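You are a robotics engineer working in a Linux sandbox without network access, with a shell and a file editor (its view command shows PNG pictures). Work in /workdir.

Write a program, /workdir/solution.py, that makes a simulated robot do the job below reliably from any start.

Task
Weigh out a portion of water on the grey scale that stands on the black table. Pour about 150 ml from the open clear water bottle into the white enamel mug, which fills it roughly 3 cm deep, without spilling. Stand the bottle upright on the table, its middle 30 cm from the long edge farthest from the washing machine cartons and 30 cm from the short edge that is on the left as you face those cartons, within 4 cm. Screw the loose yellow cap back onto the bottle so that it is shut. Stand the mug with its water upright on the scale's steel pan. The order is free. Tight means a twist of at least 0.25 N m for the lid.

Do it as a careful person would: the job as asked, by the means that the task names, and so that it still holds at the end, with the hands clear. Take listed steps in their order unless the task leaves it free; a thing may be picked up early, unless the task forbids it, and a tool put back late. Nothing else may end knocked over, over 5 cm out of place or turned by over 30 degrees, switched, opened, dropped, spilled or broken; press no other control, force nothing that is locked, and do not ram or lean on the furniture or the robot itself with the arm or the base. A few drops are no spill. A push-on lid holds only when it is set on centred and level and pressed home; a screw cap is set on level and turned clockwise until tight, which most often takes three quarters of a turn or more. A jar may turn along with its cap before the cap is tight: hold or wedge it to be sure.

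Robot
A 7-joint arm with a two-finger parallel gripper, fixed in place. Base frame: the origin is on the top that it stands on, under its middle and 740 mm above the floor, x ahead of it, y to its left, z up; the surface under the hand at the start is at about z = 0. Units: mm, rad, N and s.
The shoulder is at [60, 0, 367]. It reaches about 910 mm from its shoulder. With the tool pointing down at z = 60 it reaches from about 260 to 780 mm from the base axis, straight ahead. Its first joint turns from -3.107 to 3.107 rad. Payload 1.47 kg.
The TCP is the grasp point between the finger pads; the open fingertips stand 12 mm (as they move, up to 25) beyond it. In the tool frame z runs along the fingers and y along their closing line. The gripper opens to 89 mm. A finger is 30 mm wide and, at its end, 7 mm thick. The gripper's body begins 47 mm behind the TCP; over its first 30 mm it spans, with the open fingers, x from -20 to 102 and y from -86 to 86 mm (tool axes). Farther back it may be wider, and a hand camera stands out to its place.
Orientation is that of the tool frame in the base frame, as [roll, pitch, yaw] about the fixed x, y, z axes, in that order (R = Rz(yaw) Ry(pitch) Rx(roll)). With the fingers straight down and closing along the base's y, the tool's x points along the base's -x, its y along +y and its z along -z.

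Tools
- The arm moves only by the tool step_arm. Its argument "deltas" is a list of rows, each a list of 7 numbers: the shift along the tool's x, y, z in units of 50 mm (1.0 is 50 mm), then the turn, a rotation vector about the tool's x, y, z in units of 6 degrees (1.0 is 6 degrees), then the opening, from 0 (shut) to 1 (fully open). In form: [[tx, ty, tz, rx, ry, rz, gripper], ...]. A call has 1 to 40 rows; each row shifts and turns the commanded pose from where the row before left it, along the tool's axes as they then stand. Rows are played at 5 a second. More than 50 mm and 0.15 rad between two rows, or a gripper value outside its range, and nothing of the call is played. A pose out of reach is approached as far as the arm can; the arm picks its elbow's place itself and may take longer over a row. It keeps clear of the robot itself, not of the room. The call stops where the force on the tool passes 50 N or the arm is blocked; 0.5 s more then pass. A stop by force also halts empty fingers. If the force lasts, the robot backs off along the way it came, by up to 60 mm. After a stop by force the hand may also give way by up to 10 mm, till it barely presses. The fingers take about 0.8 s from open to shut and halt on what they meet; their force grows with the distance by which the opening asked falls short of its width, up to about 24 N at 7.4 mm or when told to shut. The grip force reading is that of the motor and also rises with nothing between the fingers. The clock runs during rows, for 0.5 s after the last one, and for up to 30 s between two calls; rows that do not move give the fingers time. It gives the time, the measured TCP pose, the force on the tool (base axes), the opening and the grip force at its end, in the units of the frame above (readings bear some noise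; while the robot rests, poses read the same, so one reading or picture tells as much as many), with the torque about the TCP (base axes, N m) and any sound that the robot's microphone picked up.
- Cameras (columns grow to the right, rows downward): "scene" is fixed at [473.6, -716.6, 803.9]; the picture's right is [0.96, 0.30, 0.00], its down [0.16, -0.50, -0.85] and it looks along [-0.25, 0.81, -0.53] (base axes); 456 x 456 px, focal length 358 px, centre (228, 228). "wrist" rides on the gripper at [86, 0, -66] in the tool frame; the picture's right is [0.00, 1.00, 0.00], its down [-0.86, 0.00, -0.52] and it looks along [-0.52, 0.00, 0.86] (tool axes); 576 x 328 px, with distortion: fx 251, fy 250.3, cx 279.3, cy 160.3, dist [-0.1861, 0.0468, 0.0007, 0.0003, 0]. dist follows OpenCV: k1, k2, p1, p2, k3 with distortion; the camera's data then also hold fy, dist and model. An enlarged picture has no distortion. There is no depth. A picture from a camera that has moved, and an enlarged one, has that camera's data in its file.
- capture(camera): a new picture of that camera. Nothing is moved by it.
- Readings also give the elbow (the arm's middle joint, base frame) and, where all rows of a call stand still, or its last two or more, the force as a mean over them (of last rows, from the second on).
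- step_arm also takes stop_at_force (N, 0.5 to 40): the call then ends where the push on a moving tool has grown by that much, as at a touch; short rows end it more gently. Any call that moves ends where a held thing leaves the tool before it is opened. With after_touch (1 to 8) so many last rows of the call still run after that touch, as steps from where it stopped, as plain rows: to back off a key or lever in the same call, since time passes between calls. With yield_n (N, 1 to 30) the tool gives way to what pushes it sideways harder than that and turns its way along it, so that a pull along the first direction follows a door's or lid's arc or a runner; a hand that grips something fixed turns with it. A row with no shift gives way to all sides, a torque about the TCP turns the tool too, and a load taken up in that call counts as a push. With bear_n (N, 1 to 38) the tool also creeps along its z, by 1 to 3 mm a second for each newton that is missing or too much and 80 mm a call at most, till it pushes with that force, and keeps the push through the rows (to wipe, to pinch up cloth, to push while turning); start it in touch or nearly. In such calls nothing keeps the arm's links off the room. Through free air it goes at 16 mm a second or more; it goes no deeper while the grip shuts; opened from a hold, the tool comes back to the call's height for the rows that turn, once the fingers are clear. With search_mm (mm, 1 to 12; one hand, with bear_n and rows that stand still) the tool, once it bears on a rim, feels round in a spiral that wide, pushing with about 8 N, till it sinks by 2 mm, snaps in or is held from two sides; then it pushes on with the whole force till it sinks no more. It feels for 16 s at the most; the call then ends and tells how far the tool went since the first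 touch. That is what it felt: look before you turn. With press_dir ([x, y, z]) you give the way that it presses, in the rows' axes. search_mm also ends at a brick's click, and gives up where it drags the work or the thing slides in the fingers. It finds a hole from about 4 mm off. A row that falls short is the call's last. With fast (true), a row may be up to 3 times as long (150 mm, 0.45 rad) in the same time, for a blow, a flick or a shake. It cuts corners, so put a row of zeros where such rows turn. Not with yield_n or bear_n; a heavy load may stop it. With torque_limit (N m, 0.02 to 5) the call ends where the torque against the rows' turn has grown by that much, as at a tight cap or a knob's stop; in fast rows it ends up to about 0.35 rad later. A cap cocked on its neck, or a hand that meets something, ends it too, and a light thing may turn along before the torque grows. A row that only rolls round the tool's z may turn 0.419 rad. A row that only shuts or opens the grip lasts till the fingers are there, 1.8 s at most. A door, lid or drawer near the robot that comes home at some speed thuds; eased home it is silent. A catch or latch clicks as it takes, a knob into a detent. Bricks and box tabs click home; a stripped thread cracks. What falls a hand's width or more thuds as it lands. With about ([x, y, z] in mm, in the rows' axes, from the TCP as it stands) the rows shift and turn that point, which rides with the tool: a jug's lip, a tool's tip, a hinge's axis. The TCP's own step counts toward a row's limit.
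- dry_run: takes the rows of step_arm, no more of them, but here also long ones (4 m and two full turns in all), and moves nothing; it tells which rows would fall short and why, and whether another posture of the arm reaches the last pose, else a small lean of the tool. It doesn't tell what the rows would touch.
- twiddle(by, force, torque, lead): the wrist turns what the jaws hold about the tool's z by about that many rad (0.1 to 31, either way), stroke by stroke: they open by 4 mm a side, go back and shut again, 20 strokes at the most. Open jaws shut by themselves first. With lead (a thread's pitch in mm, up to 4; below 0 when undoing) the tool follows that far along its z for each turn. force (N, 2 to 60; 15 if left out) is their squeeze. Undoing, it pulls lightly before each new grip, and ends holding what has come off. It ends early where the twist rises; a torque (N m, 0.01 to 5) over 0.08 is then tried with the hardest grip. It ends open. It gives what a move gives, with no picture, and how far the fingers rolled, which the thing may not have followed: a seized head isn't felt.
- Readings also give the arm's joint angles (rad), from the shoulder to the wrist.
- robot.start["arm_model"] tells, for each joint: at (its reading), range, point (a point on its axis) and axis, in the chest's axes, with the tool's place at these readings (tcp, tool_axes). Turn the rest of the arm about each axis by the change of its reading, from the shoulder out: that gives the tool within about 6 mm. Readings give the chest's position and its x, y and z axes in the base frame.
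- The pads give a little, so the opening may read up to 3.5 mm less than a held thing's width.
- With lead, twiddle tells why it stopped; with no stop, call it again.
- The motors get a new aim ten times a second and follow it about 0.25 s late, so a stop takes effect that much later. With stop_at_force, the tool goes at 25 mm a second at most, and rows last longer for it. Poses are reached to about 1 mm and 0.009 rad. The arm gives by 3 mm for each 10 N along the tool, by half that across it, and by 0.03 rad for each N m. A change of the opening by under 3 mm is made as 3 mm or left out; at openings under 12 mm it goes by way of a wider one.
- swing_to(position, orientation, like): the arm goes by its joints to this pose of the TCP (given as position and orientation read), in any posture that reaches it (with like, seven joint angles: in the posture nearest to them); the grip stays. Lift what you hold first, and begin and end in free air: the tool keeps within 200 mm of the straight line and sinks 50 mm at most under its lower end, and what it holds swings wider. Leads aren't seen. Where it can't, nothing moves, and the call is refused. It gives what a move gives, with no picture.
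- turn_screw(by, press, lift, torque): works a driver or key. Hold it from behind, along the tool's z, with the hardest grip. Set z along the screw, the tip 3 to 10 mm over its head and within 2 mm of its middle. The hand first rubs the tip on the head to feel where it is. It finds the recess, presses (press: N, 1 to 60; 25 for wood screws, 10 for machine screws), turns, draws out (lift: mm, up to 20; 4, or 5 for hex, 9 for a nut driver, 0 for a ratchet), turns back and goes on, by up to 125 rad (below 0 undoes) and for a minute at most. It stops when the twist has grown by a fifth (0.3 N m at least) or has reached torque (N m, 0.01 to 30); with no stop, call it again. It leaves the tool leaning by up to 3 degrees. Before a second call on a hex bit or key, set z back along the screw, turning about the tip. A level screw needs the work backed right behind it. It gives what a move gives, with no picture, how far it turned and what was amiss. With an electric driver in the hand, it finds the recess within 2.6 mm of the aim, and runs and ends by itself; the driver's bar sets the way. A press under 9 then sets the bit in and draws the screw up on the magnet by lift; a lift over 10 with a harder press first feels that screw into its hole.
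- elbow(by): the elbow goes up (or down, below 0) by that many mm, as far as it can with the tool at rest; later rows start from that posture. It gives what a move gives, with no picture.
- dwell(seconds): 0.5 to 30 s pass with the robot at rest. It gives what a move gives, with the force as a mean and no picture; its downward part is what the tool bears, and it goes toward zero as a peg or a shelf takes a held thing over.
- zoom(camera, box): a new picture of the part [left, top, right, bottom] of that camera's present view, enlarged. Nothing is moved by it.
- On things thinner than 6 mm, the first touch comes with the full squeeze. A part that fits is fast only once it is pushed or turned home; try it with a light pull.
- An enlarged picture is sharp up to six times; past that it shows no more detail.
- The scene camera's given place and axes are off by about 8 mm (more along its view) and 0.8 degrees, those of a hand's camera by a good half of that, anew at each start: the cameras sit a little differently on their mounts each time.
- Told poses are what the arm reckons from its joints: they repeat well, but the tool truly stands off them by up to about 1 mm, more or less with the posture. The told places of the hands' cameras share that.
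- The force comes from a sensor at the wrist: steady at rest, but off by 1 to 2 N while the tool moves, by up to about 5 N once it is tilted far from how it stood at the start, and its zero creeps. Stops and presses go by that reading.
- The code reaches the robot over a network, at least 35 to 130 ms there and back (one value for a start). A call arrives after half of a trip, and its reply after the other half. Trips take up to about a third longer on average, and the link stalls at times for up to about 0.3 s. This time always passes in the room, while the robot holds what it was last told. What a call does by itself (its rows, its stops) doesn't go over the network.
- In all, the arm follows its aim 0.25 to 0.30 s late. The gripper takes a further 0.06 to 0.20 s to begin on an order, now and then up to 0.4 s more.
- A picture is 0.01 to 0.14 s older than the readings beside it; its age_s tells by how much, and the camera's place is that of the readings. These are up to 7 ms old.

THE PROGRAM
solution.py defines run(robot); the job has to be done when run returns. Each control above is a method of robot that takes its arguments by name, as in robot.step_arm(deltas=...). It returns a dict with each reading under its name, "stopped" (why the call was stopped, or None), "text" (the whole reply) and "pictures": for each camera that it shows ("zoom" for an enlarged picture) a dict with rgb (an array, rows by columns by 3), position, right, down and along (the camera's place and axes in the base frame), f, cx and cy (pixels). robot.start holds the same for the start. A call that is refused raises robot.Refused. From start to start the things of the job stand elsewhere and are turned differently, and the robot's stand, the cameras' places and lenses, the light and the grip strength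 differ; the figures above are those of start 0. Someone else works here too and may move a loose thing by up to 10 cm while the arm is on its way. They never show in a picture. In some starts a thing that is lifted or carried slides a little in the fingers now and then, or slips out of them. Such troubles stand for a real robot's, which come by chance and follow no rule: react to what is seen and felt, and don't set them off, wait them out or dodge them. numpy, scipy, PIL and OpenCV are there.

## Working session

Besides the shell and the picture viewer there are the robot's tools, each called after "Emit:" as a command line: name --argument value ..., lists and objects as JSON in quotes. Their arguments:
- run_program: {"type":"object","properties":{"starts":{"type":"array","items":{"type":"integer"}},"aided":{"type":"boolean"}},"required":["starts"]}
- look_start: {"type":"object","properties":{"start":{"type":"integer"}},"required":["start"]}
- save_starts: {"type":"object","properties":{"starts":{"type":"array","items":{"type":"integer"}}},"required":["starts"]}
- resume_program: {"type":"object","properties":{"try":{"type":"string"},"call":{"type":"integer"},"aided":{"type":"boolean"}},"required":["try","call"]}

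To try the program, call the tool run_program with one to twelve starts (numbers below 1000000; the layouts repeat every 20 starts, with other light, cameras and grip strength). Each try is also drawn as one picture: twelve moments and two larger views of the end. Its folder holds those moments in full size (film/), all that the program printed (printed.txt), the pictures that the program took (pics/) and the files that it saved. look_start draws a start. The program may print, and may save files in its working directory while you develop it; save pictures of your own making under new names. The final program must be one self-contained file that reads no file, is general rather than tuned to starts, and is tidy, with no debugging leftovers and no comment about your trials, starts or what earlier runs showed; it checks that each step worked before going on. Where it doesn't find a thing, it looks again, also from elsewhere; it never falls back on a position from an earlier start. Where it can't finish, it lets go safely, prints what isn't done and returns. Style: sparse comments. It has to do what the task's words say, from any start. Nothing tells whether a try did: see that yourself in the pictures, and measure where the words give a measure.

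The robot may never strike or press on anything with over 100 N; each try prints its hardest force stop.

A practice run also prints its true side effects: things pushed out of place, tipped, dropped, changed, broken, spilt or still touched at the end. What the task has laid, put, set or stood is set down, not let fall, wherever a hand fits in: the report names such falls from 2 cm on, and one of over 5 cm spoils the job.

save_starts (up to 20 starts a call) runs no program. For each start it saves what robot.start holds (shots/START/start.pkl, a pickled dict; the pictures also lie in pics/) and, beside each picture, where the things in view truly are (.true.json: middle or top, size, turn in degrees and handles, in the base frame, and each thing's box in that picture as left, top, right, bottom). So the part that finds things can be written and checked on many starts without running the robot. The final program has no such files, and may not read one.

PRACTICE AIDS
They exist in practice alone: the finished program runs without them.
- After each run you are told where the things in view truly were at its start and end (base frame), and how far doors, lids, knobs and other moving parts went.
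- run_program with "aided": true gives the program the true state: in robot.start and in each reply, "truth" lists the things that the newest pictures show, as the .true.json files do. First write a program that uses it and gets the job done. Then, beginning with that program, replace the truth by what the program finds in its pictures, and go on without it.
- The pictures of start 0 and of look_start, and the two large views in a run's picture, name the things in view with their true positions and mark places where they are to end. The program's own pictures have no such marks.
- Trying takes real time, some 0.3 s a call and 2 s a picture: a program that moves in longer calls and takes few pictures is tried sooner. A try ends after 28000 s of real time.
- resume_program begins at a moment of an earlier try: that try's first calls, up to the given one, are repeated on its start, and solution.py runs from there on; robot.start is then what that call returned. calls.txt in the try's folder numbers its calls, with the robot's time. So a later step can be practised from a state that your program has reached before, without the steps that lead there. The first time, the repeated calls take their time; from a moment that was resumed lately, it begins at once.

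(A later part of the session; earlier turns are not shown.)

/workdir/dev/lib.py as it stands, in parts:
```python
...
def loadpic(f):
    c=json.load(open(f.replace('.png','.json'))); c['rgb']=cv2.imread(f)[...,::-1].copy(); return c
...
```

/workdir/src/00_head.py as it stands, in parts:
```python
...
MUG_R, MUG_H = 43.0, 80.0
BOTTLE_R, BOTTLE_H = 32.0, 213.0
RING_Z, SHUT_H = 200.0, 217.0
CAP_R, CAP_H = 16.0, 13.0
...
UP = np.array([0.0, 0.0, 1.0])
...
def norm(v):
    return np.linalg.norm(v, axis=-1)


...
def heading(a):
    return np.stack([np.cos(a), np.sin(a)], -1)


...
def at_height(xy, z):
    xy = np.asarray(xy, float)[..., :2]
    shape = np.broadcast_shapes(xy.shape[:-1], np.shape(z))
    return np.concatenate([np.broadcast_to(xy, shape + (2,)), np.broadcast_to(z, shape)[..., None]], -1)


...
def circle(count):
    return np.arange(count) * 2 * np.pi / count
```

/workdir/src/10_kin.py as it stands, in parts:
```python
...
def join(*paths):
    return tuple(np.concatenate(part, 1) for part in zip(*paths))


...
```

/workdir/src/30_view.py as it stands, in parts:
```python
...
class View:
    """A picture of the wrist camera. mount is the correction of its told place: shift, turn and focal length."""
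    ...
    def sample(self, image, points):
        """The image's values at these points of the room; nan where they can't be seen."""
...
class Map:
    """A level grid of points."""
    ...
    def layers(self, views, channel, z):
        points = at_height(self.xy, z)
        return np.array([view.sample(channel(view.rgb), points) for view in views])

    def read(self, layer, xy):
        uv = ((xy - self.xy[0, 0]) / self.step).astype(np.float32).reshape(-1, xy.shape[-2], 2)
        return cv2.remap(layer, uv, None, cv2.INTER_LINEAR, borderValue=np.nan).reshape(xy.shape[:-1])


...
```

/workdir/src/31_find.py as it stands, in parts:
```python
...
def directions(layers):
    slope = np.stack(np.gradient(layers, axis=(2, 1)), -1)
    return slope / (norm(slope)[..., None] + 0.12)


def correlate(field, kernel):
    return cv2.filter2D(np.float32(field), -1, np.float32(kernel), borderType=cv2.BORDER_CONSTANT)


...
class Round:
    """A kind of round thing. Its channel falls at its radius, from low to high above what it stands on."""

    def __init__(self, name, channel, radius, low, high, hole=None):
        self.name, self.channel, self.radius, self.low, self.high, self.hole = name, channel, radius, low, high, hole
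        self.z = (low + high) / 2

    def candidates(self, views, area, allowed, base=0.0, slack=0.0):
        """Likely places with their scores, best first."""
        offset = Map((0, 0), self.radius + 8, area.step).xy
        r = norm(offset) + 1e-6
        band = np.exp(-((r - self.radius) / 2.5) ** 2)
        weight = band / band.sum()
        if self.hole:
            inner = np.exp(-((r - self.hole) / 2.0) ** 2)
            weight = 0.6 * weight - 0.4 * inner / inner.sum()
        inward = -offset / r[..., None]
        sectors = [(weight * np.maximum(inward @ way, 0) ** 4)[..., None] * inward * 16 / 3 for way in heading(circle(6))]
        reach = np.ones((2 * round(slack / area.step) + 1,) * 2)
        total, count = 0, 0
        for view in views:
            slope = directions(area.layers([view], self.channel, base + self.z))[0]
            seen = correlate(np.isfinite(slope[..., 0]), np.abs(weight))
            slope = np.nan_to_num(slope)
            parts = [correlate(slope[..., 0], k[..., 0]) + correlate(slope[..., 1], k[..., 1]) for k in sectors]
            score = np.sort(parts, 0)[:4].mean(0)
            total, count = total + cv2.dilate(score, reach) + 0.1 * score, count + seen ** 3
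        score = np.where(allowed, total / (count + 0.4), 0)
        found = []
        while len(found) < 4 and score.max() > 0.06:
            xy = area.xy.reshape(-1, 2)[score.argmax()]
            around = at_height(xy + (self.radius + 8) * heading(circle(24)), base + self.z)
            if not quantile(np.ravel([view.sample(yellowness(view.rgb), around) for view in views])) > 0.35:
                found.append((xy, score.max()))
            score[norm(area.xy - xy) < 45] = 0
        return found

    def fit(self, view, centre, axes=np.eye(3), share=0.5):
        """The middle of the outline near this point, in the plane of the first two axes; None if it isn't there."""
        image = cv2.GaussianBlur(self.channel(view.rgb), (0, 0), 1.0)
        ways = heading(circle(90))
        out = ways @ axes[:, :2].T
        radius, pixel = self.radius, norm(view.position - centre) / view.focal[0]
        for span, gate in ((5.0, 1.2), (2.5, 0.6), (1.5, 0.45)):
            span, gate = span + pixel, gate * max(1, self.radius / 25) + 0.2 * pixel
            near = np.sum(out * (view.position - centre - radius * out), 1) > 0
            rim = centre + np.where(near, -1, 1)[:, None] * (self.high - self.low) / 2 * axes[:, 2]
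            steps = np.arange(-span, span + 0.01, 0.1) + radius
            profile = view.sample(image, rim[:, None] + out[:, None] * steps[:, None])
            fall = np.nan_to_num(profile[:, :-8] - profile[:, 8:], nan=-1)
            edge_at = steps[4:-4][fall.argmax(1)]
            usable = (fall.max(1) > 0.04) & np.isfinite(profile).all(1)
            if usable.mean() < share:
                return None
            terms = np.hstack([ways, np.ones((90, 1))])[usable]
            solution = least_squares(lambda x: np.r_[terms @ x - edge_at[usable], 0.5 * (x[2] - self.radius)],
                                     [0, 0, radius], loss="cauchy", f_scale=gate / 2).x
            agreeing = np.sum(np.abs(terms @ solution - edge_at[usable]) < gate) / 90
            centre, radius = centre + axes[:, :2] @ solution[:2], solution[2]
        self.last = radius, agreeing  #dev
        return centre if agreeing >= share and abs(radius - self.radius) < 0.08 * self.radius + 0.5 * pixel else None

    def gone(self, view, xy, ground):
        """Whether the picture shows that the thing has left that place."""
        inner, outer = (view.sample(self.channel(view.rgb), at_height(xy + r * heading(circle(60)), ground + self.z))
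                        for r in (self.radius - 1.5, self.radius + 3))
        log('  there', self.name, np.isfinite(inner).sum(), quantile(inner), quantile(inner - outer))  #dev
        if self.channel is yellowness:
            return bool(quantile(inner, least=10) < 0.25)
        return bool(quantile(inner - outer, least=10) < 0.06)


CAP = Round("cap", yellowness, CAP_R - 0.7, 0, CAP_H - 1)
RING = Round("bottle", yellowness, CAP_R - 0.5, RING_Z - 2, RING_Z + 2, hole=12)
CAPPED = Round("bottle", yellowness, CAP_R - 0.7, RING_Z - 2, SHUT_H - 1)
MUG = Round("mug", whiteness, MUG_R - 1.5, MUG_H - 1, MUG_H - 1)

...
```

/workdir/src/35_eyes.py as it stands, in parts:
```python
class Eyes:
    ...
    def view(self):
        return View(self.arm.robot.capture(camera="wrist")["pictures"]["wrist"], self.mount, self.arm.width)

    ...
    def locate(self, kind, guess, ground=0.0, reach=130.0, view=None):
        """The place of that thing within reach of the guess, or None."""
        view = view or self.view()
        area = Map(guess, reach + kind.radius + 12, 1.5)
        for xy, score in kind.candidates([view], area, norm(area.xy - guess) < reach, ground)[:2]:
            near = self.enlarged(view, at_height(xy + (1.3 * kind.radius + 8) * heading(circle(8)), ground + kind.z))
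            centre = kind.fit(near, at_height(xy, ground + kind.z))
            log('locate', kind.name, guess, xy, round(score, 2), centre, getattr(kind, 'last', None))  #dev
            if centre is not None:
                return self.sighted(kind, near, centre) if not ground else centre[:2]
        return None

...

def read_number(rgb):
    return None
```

View /tmp/m.png

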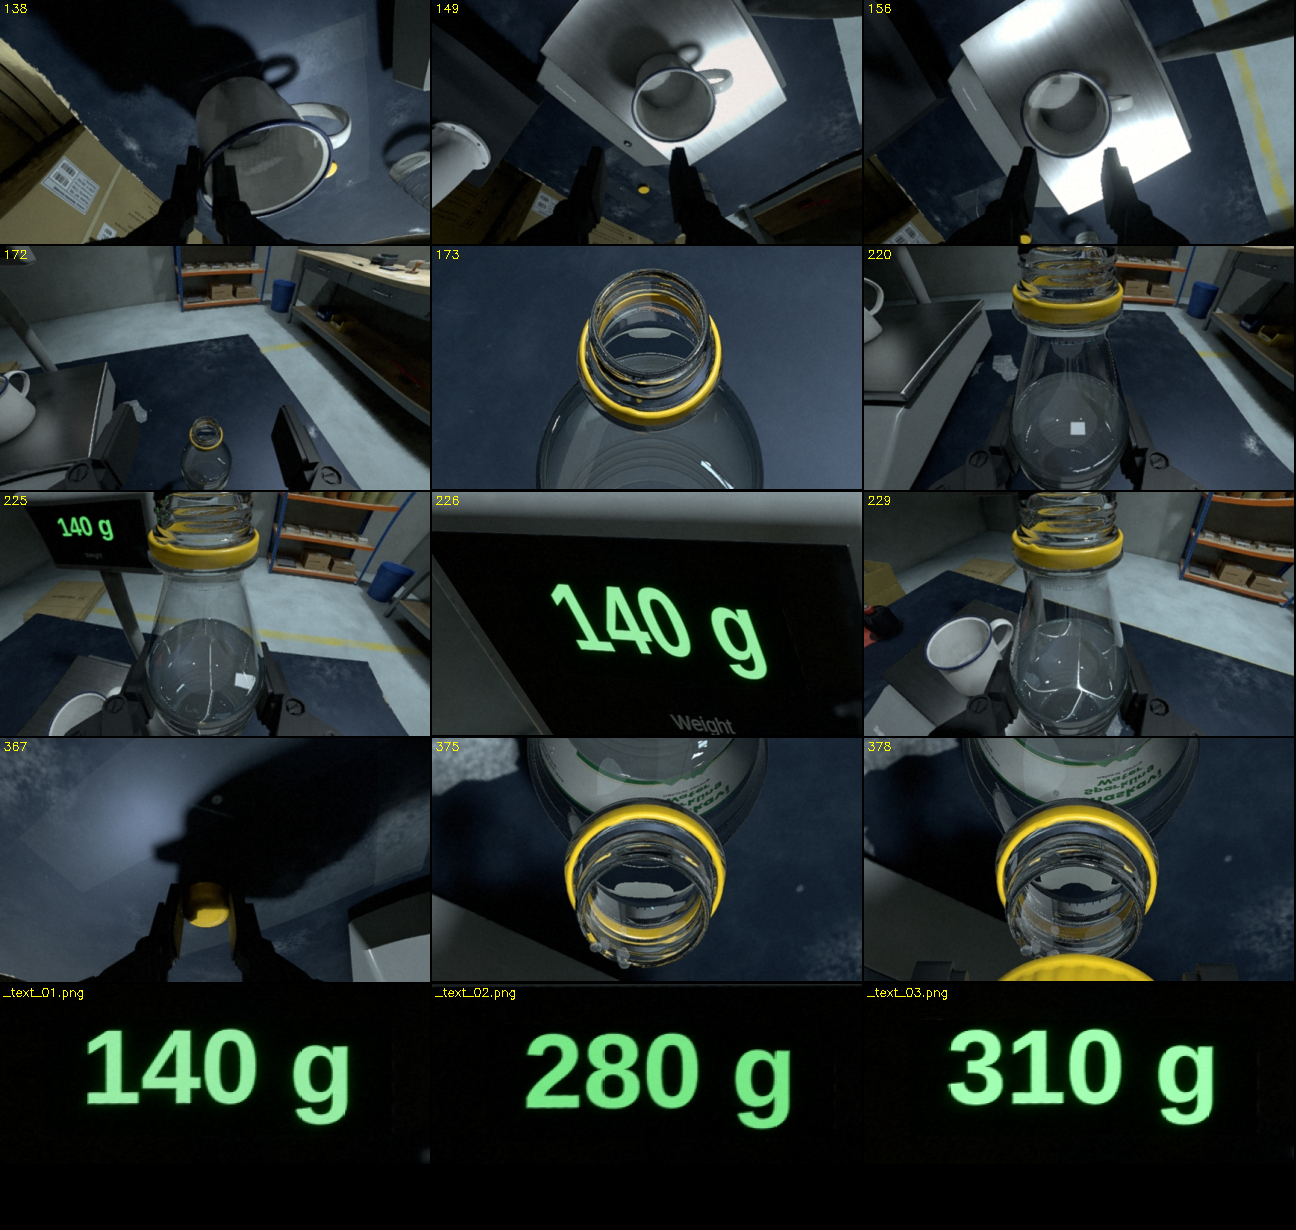

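```bash
cd /workdir && fc-list 2>/dev/null | head; find / -iname "*.ttf" -o -iname "*.otf" 2>/dev/null | grep -v proc | head; python - <<'E'
import re
s=open('src/31_find.py').read()
s=s.replace('''    def __init__(self, name, channel, radius, low, high, hole=None):
        self.name, self.channel, self.radius, self.low, self.high, self.hole = name, channel, radius, low, high, hole
        self.z = (low + high) / 2
''','''    def __init__(self, name, channel, radius, low, high, hole=None, neck=0.0, thin=False):
        self.name, self.channel, self.radius, self.low, self.high = name, channel, radius, low, high
        self.hole, self.neck, self.thin = hole, neck, thin
        self.z = (low + high) / 2
''')
s=s.replace('''        band = np.exp(-((r - self.radius) / 2.5) ** 2)
''','''        widen = self.thin * round(3 / area.step)
        band = np.exp(-((r - self.radius + widen * area.step) / 2.5) ** 2)
''')
s=s.replace('''            slope = directions(area.layers([view], self.channel, base + self.z))[0]
''','''            layer = area.layers([view], self.channel, base + self.z)[0]
            dark = cv2.erode(np.nan_to_num(layer), cv2.getStructuringElement(cv2.MORPH_ELLIPSE, (2 * widen + 1,) * 2))
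            slope = directions(np.where(np.isfinite(layer) & (dark != 0), dark, np.nan)[None] if widen else layer[None])[0]
''')
a=s.index('    def fit(self'); b=s.index('    def gone(self')
s=s[:a]+'''    def fit(self, view, centre, share=0.5):
        """The middle of the outline near this point; None if it isn't there."""
        image = cv2.GaussianBlur(self.channel(view.rgb), (0, 0), 1.0)
        radius, eye = self.radius, view.position - centre
        pixel = norm(eye) / view.focal[0]
        ways = heading(circle(90))
        if self.neck:
            sight = radius * ways[:, None] + np.linspace(0, self.neck / eye[2], 8)[:, None] * (eye[:2] - radius * ways)[:, None]
            ways = ways[norm(sight).min(1) > radius - 1]
        out = at_height(ways, 0)
        for span, gate in ((5.0, 1.2), (2.5, 0.6), (1.5, 0.45)):
            span, gate = span + pixel, gate * max(1, self.radius / 25) + 0.2 * pixel
            near = np.sum(out * (view.position - centre - radius * out), 1) > 0
            rim = centre + np.where(near, -1, 1)[:, None] * (self.high - self.low) / 2 * UP
            steps = np.arange(-span, span + 0.01, 0.1) + radius
            profile = view.sample(image, rim[:, None] + out[:, None] * steps[:, None])
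            fall = np.nan_to_num(profile[:, :-8] - profile[:, 8:], nan=-1)
            edge_at = steps[4:-4][fall.argmax(1)]
            usable = (fall.max(1) > 0.04) & np.isfinite(profile).all(1)
            if usable.mean() < share:
                return None
            terms = np.c_[ways, np.ones(len(ways))][usable]
            solution = least_squares(lambda x: np.r_[terms @ x - edge_at[usable], 0.5 * (x[2] - self.radius)],
                                     [0, 0, radius], loss="cauchy", f_scale=gate / 2).x
            agreeing = np.sum(np.abs(terms @ solution - edge_at[usable]) < gate) / len(ways)
            centre, radius = centre + at_height(solution, 0), solution[2]
        self.last = round(float(radius), 2), round(float(agreeing), 2), len(ways)  #dev
        return centre if agreeing >= share and abs(radius - self.radius) < 0.08 * self.radius + 0.5 * pixel else None

'''+s[b:]
s=s.replace('RING = Round("bottle", yellowness, CAP_R - 0.5, RING_Z - 2, RING_Z + 2, hole=12)','RING = Round("bottle", yellowness, CAP_R - 0.3, RING_Z - 2, RING_Z + 2, hole=12, neck=BOTTLE_H - RING_Z)')
s=s.replace('MUG_H - 1, MUG_H - 1)','MUG_H - 1, MUG_H - 1, thin=True)')
open('src/31_find.py','w').write(s)
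E
grep mount runs/025_start0/log.txt | sed -n '14p;$p'
cat > dev/t13.py <<'E'
exec(open('/workdir/dev/lib.py').read())
d='/workdir/runs/025_start0/pics/'
mount=np.r_[1.3,-2.4,-3.8,np.radians([-0.37,0,-0.45]),0.0003]
def V(n,w=88.8): return View(loadpic(glob.glob(d+f'{n:03d}_*.png')[0]),mount,w)
for thin in (False,True):
    MUG.thin=thin
    for n,g,z,w in ((149,(250,390),105,44),(156,(250,390),105,88),(164,(250,390),105,88),(229,(250,390),105,61),(283,(250,390),105,61),(111,(367,61),0,88),(123,(367,61),0,44),(126,(367,61),0,44)):
        a=Map(g,180,1.5); print(thin,n,[(xy.round(),round(float(s),2)) for xy,s in MUG.candidates([V(n,w)],a,norm(a.xy-g)<130,z)[:2]])
for low,high in ((198,202),(197,202),(196,202),(197,201)):
    RING.low,RING.high=low,high; RING.z=(low+high)/2
    print(low,high)
    for n,g in ((104,(573,249.5)),(173,(573,249.5)),(181,(573,249.5)),(195,(573,249.5)),(203,(573,249.5)),(334,(546.6,392)),(340,(546.6,392)),(375,(546.6,392)),(378,(546.6,392))):
        v=V(n); c=RING.fit(v,at_height(g,RING.z)); print('  ',n,c,RING.last,(v.position-at_height(g,200)).round())
E
python dev/t13.py
```

```text
  mount [ 1.49 -2.96 -2.84] [-0.41 -0.   -0.49] 0.0001 miss [-0. -0.] [367.83  61.56]
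  mount [ 1.94 -2.64 -2.59] [-0.37 -0.05 -0.5 ] -0.0003 miss [0.54 0.64] [546.97 392.59]
False 149 [(array([259., 454.]), 0.13), (array([205., 462.]), 0.1)]
False 156 [(array([319., 448.]), 0.28), (array([314., 346.]), 0.14)]
False 164 [(array([247., 386.]), 0.19), (array([168., 447.]), 0.11)]
False 229 [(array([248., 386.]), 0.35), (array([367., 416.]), 0.07)]
False 283 [(array([248., 386.]), 0.33), (array([338., 418.]), 0.09)]
False 111 [(array([368.,  61.]), 0.27), (array([342., 132.]), 0.08)]
False 123 [(array([366.,  61.]), 0.16), (array([338., 132.]), 0.09)]
False 126 [(array([366.,  61.]), 0.21), (array([362., 122.]), 0.07)]
True 149 [(array([246., 384.]), 0.15), (array([289., 454.]), 0.13)]
True 156 [(array([316., 448.]), 0.29), (array([307., 354.]), 0.14)]
True 164 [(array([247., 386.]), 0.16), (array([168., 357.]), 0.13)]
True 229 [(array([250., 386.]), 0.39), (array([373., 432.]), 0.07)]
True 283 [(array([248., 386.]), 0.37), (array([337., 420.]), 0.09)]
True 111 [(array([370.,  62.]), 0.14), (array([343., 127.]), 0.06)]
True 123 [(array([366.,  58.]), 0.11), (array([314., 130.]), 0.1)]
True 126 [(array([366.,  61.]), 0.25), (array([361., 122.]), 0.09)]
198 202Traceback (most recent call last):
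  File "/workdir/dev/t13.py", line 13, in <module>
    v=V(n); c=RING.fit(v,at_height(g,RING.z)); print('  ',n,c,RING.last,(v.position-at_height(g,200)).round())
                                                              ^^^^^^^^^
AttributeError: 'Round' object has no attribute 'last'
```

```bash
cd /workdir && python - <<'E'
s=open('src/31_find.py').read()
s=s.replace('hole=None, neck=0.0, thin=False):','rise=None, neck=0.0):').replace("self.hole, self.neck, self.thin = hole, neck, thin","self.rise, self.neck = rise, neck")
s=s.replace('''        widen = self.thin * round(3 / area.step)
        band = np.exp(-((r - self.radius + widen * area.step) / 2.5) ** 2)
''','''        band = np.exp(-((r - self.radius) / area.step / 1.2) ** 2)
''')
s=s.replace('''        if self.hole:
            inner = np.exp(-((r - self.hole) / 2.0) ** 2)
            weight = 0.6 * weight - 0.4 * inner / inner.sum()
''','''        if self.rise:
            band = np.exp(-((r - self.rise) / area.step) ** 2)
            weight = 0.6 * weight - 0.4 * band / band.sum()
''')
a=s.index('            layer = area.layers([view], self.channel'); b=s.index('            seen = correlate(')
s=s[:a]+'            slope = directions(area.layers([view], self.channel, base + self.z))[0]\n'+s[b:]
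s=s.replace('hole=12','rise=12').replace('MUG_H - 1, MUG_H - 1, thin=True)','MUG_H - 1, MUG_H - 1)\nMUG_ON_PAN = Round("mug", whiteness, MUG_R - 1.7, MUG_H - 1, MUG_H - 1, rise=MUG_R + 1.5)')
s=s.replace('"""A kind of round thing. Its channel falls at its radius, from low to high above what it stands on."""','''"""A kind of round thing. Going outward, its channel falls at its radius and may rise at another.
    That outline lies from low to high above what it stands on, and a neck may stand up inside it."""''')
open('src/31_find.py','w').write(s)
s=open('dev/t13.py').read()
s=s.replace('''for thin in (False,True):
    MUG.thin=thin''','''for thin,step in ((44,1.0),(44.5,1.0),(45,1.0),(44.5,1.5)):
    MUG_ON_PAN.rise=thin''').replace("Map(g,180,1.5)","Map(g,180,step)").replace("in MUG.candidates(","in (MUG_ON_PAN if z else MUG).candidates(").replace("RING.last","getattr(RING,'last',0)").replace("(104,","(112,").replace("(112,(573,249.5)),","")
open('dev/t13.py','w').write(s)
E
python dev/t13.py
```

```text
44 149 [(array([246., 385.]), 0.44)]
44 156 [(array([247., 385.]), 0.4), (array([315., 449.]), 0.07)]
44 164 [(array([247., 385.]), 0.34)]
44 229 [(array([250., 385.]), 0.36)]
44 283 [(array([250., 385.]), 0.34)]
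44 111 [(array([368.,  61.]), 0.38), (array([342., 132.]), 0.07)]
44 123 [(array([366.,  61.]), 0.36), (array([314., 130.]), 0.09)]
44 126 [(array([366.,  61.]), 0.4), (array([332., 114.]), 0.06)]
44.5 149 [(array([246., 385.]), 0.37)]
44.5 156 [(array([247., 385.]), 0.36), (array([315., 449.]), 0.07)]
44.5 164 [(array([247., 385.]), 0.32)]
44.5 229 [(array([250., 385.]), 0.33)]
44.5 283 [(array([250., 385.]), 0.31)]
44.5 111 [(array([368.,  61.]), 0.38), (array([342., 132.]), 0.07)]
44.5 123 [(array([366.,  61.]), 0.36), (array([314., 130.]), 0.09)]
44.5 126 [(array([366.,  61.]), 0.4), (array([332., 114.]), 0.06)]
45 149 [(array([246., 385.]), 0.31)]
45 156 [(array([247., 385.]), 0.3), (array([315., 449.]), 0.07)]
45 164 [(array([247., 385.]), 0.3)]
45 229 [(array([250., 385.]), 0.29)]
45 283 [(array([250., 385.]), 0.29)]
45 111 [(array([368.,  61.]), 0.38), (array([342., 132.]), 0.07)]
45 123 [(array([366.,  61.]), 0.36), (array([314., 130.]), 0.09)]
45 126 [(array([366.,  61.]), 0.4), (array([332., 114.]), 0.06)]
44.5 149 [(array([246., 386.]), 0.32), (array([296., 453.]), 0.06)]
44.5 156 [(array([247., 386.]), 0.36), (array([314., 448.]), 0.11)]
44.5 164 [(array([247., 386.]), 0.35), (array([166., 358.]), 0.08)]
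44.5 229 [(array([250., 386.]), 0.32)]
44.5 283 [(array([250., 386.]), 0.31), (array([332., 406.]), 0.06)]
44.5 111 [(array([368.,  61.]), 0.34), (array([342., 132.]), 0.08)]
44.5 123 [(array([366.,  61.]), 0.26), (array([338., 132.]), 0.1)]
44.5 126 [(array([366.,  61.]), 0.34), (array([362., 122.]), 0.08)]
198 202
   173 [572.6  249.14 200.  ] (15.6, 0.94, 51) [-22. -84. 165.]
   181 [572.25 249.97 200.  ] (16.0, 0.98, 46) [ 38.  -1. 160.]
   195 [572.99 249.36 200.  ] (16.01, 1.0, 45) [  1. -28. 175.]
   203 [572.64 249.02 200.  ] (15.61, 0.98, 51) [  2. -88. 165.]
   334 [546.55 392.41 200.  ] (15.66, 0.94, 50) [  2. -85. 166.]
   340 [546.11 392.32 200.  ] (15.98, 1.0, 45) [-12. -24. 174.]
   375 [545.76 392.69 200.  ] (15.67, 0.96, 50) [ 79.  45. 157.]
   378 [545.76 392.83 200.  ] (15.62, 1.0, 51) [ 79.  44. 137.]
197 202
   173 [572.72 249.47 199.5 ] (15.53, 0.94, 51) [-22. -84. 165.]
   181 [572.09 249.96 199.5 ] (16.03, 0.98, 46) [ 38.  -1. 160.]
   195 [572.98 249.49 199.5 ] (16.04, 1.0, 45) [  1. -28. 175.]
   203 [572.64 249.42 199.5 ] (15.6, 0.98, 51) [  2. -88. 165.]
   334 [546.54 392.75 199.5 ] (15.63, 0.92, 50) [  2. -85. 166.]
   340 [546.16 392.37 199.5 ] (15.99, 1.0, 45) [-12. -24. 174.]
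   375 [545.38 392.46 199.5 ] (15.65, 0.96, 50) [ 79.  45. 157.]
   378 [545.36 392.61 199.5 ] (15.56, 1.0, 51) [ 79.  44. 137.]
196 202
   173 [572.82 249.81 199.  ] (15.51, 0.94, 51) [-22. -84. 165.]
   181 [571.84 249.96 199.  ] (16.13, 0.93, 46) [ 38.  -1. 160.]
   195 [572.98 249.57 199.  ] (16.07, 1.0, 45) [  1. -28. 175.]
   203 [572.63 249.8  199.  ] (15.56, 0.96, 51) [  2. -88. 165.]
   334 [546.57 393.13 199.  ] (15.61, 0.92, 50) [  2. -85. 166.]
   340 [546.19 392.47 199.  ] (16.03, 1.0, 45) [-12. -24. 174.]
   375 [545.02 392.25 199.  ] (15.61, 0.94, 50) [ 79.  45. 157.]
   378 [544.88 392.34 199.  ] (15.59, 1.0, 51) [ 79.  44. 137.]
197 201
   173 [572.75 249.62 199.  ] (15.67, 0.94, 51) [-22. -84. 165.]
   181 [571.99 249.98 199.  ] (16.11, 0.98, 46) [ 38.  -1. 160.]
   195 [572.99 249.53 199.  ] (16.1, 1.0, 45) [  1. -28. 175.]
   203 [572.63 249.54 199.  ] (15.7, 0.98, 51) [  2. -88. 165.]
   334 [546.54 392.87 199.  ] (15.74, 0.92, 50) [  2. -85. 166.]
   340 [546.18 392.45 199.  ] (16.06, 1.0, 45) [-12. -24. 174.]
   375 [545.25 392.43 199.  ] (15.77, 0.96, 50) [ 79.  45. 157.]
   378 [545.19 392.53 199.  ] (15.72, 1.0, 51) [ 79.  44. 137.]
```

```bash
cd /workdir && python - <<'E'
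s=open('src/31_find.py').read()
s=s.replace("norm(sight).min(1) > radius - 1]","norm(sight).min(1) > radius - 2]")
s=s.replace("0.5 * (x[2] - self.radius)]","1.5 * (x[2] - self.radius)]")
s=s.replace("CAP_R - 0.3, RING_Z - 2","CAP_R - 0.2, RING_Z - 2").replace("rise=MUG_R + 1.5","rise=MUG_R + 1")
open('src/31_find.py','w').write(s)

s=open('src/35_eyes.py').read()
s=s.replace("area = Map(guess, reach + kind.radius + 12, 1.5)","area = Map(guess, reach + kind.radius + 12, 1.2)")
a=s.index('def read_number')
s=s[:a]+'''def glyphs(rgb):
    """The signs of a line of lit text, from left to right, each on a grid of 8 by 12."""
    lit = cv2.GaussianBlur(rgb[..., 1] - 0.5 * rgb[..., 0] - 0.3 * rgb[..., 2], (0, 0), 0.8)
    lit = np.clip(lit / np.percentile(lit, 97), 0, 1)
    _, labels, boxes, _ = cv2.connectedComponentsWithStats(np.uint8(lit > 0.55), connectivity=4)
    found = []
    for left, top, width, height, _ in sorted(box.tolist() for box in boxes[1:] if box[3] > 35):
        for part in np.array_split(lit[top:top + height, left:left + width], max(1, round(width / height / 0.74)), 1):
            found.append(cv2.resize(part, (8, 12), interpolation=cv2.INTER_AREA))
    return found


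def read_number(rgb):
    """The number before the unit, or None."""
    shades = np.array([[" .+#".index(c) / 3 for c in row] for row in DIGITS])
    templates = np.array([shades[:, 9 * k:9 * k + 8] for k in range(10)])
    misses = [np.mean((templates - sign) ** 2, (1, 2)) for sign in glyphs(rgb)[:-1]]
    if not misses or any(miss.min() > 0.05 for miss in misses):
        return None
    return int("".join(str(miss.argmin()) for miss in misses))
'''
open('src/35_eyes.py','w').write(s)
E
cat > dev/glyph.py <<'E'
exec(open('/workdir/dev/lib.py').read())
LAB=json.load(open('/workdir/dev/labels.json'))
S={}
for f,t in LAB.items():
    g=glyphs(cv2.imread('/workdir/runs/'+f)[...,::-1].astype(np.float32))
    assert len(g)==len(t)+1,(f,len(g))
    for c,m in zip(t,g): S.setdefault(int(c),[]).append(m)
T={k:np.mean(v,0) for k,v in S.items()}
print({k:len(v) for k,v in sorted(S.items())})
rows=[' '.join(''.join(" .+#"[int(round(3*x))] for x in T.get(k,np.zeros((12,8)))[r]) for k in range(10)) for r in range(12)]
open('/workdir/src/34_digits.py','w').write('\n\nDIGITS = [\n'+''.join(f'    "{r}",\n' for r in rows)+']\n')
print('\n'.join(rows))
E
echo '{"025_start0/keep_text_01.png":"140","025_start0/keep_text_02.png":"280","025_start0/keep_text_03.png":"310"}' > dev/labels.json; python dev/glyph.py
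```

```text
{0: 3, 1: 2, 2: 1, 3: 1, 4: 1, 8: 1}
 .+##+.    +##.    .+##+.   .+##++.    .+#+                              .+##+.          
.######. .+###.   .######. .######.    +##+                             .##++##.         
+##..##+ ##+##.   +#+..+#+ +##..##+   .###+.                            +#+  +#+         
##+ .+#+ +..##+   .+.  +#+ ... .+#+   +#+#+.                            +#+  +#+         
##+  +##   .##+        ##+    .+##+  .#++#+.                            .##..##.         
##+  +##   .##+       +##.   .###+.  +#.+#+.                             +####+          
##+  +##   .##+      +##.    .+###. .#+.+#+.                            .##++##.         
##+  +##   .##+     +##.     ...+## +#+.+#+.                            +#+  +#+         
+#+ .+#+   .##+.   +##.    ++...+## ########                            ##+  +##         
+##..##.  ..##+.. +##..    ###..### +++++##+                            +#+  +#+         
.#####+. +####### #######+ .######+ .  .+#+.                            +##++##.         
 .+##+.  +#####++ ########  .+##+.      .#+                              .+##+.          
```

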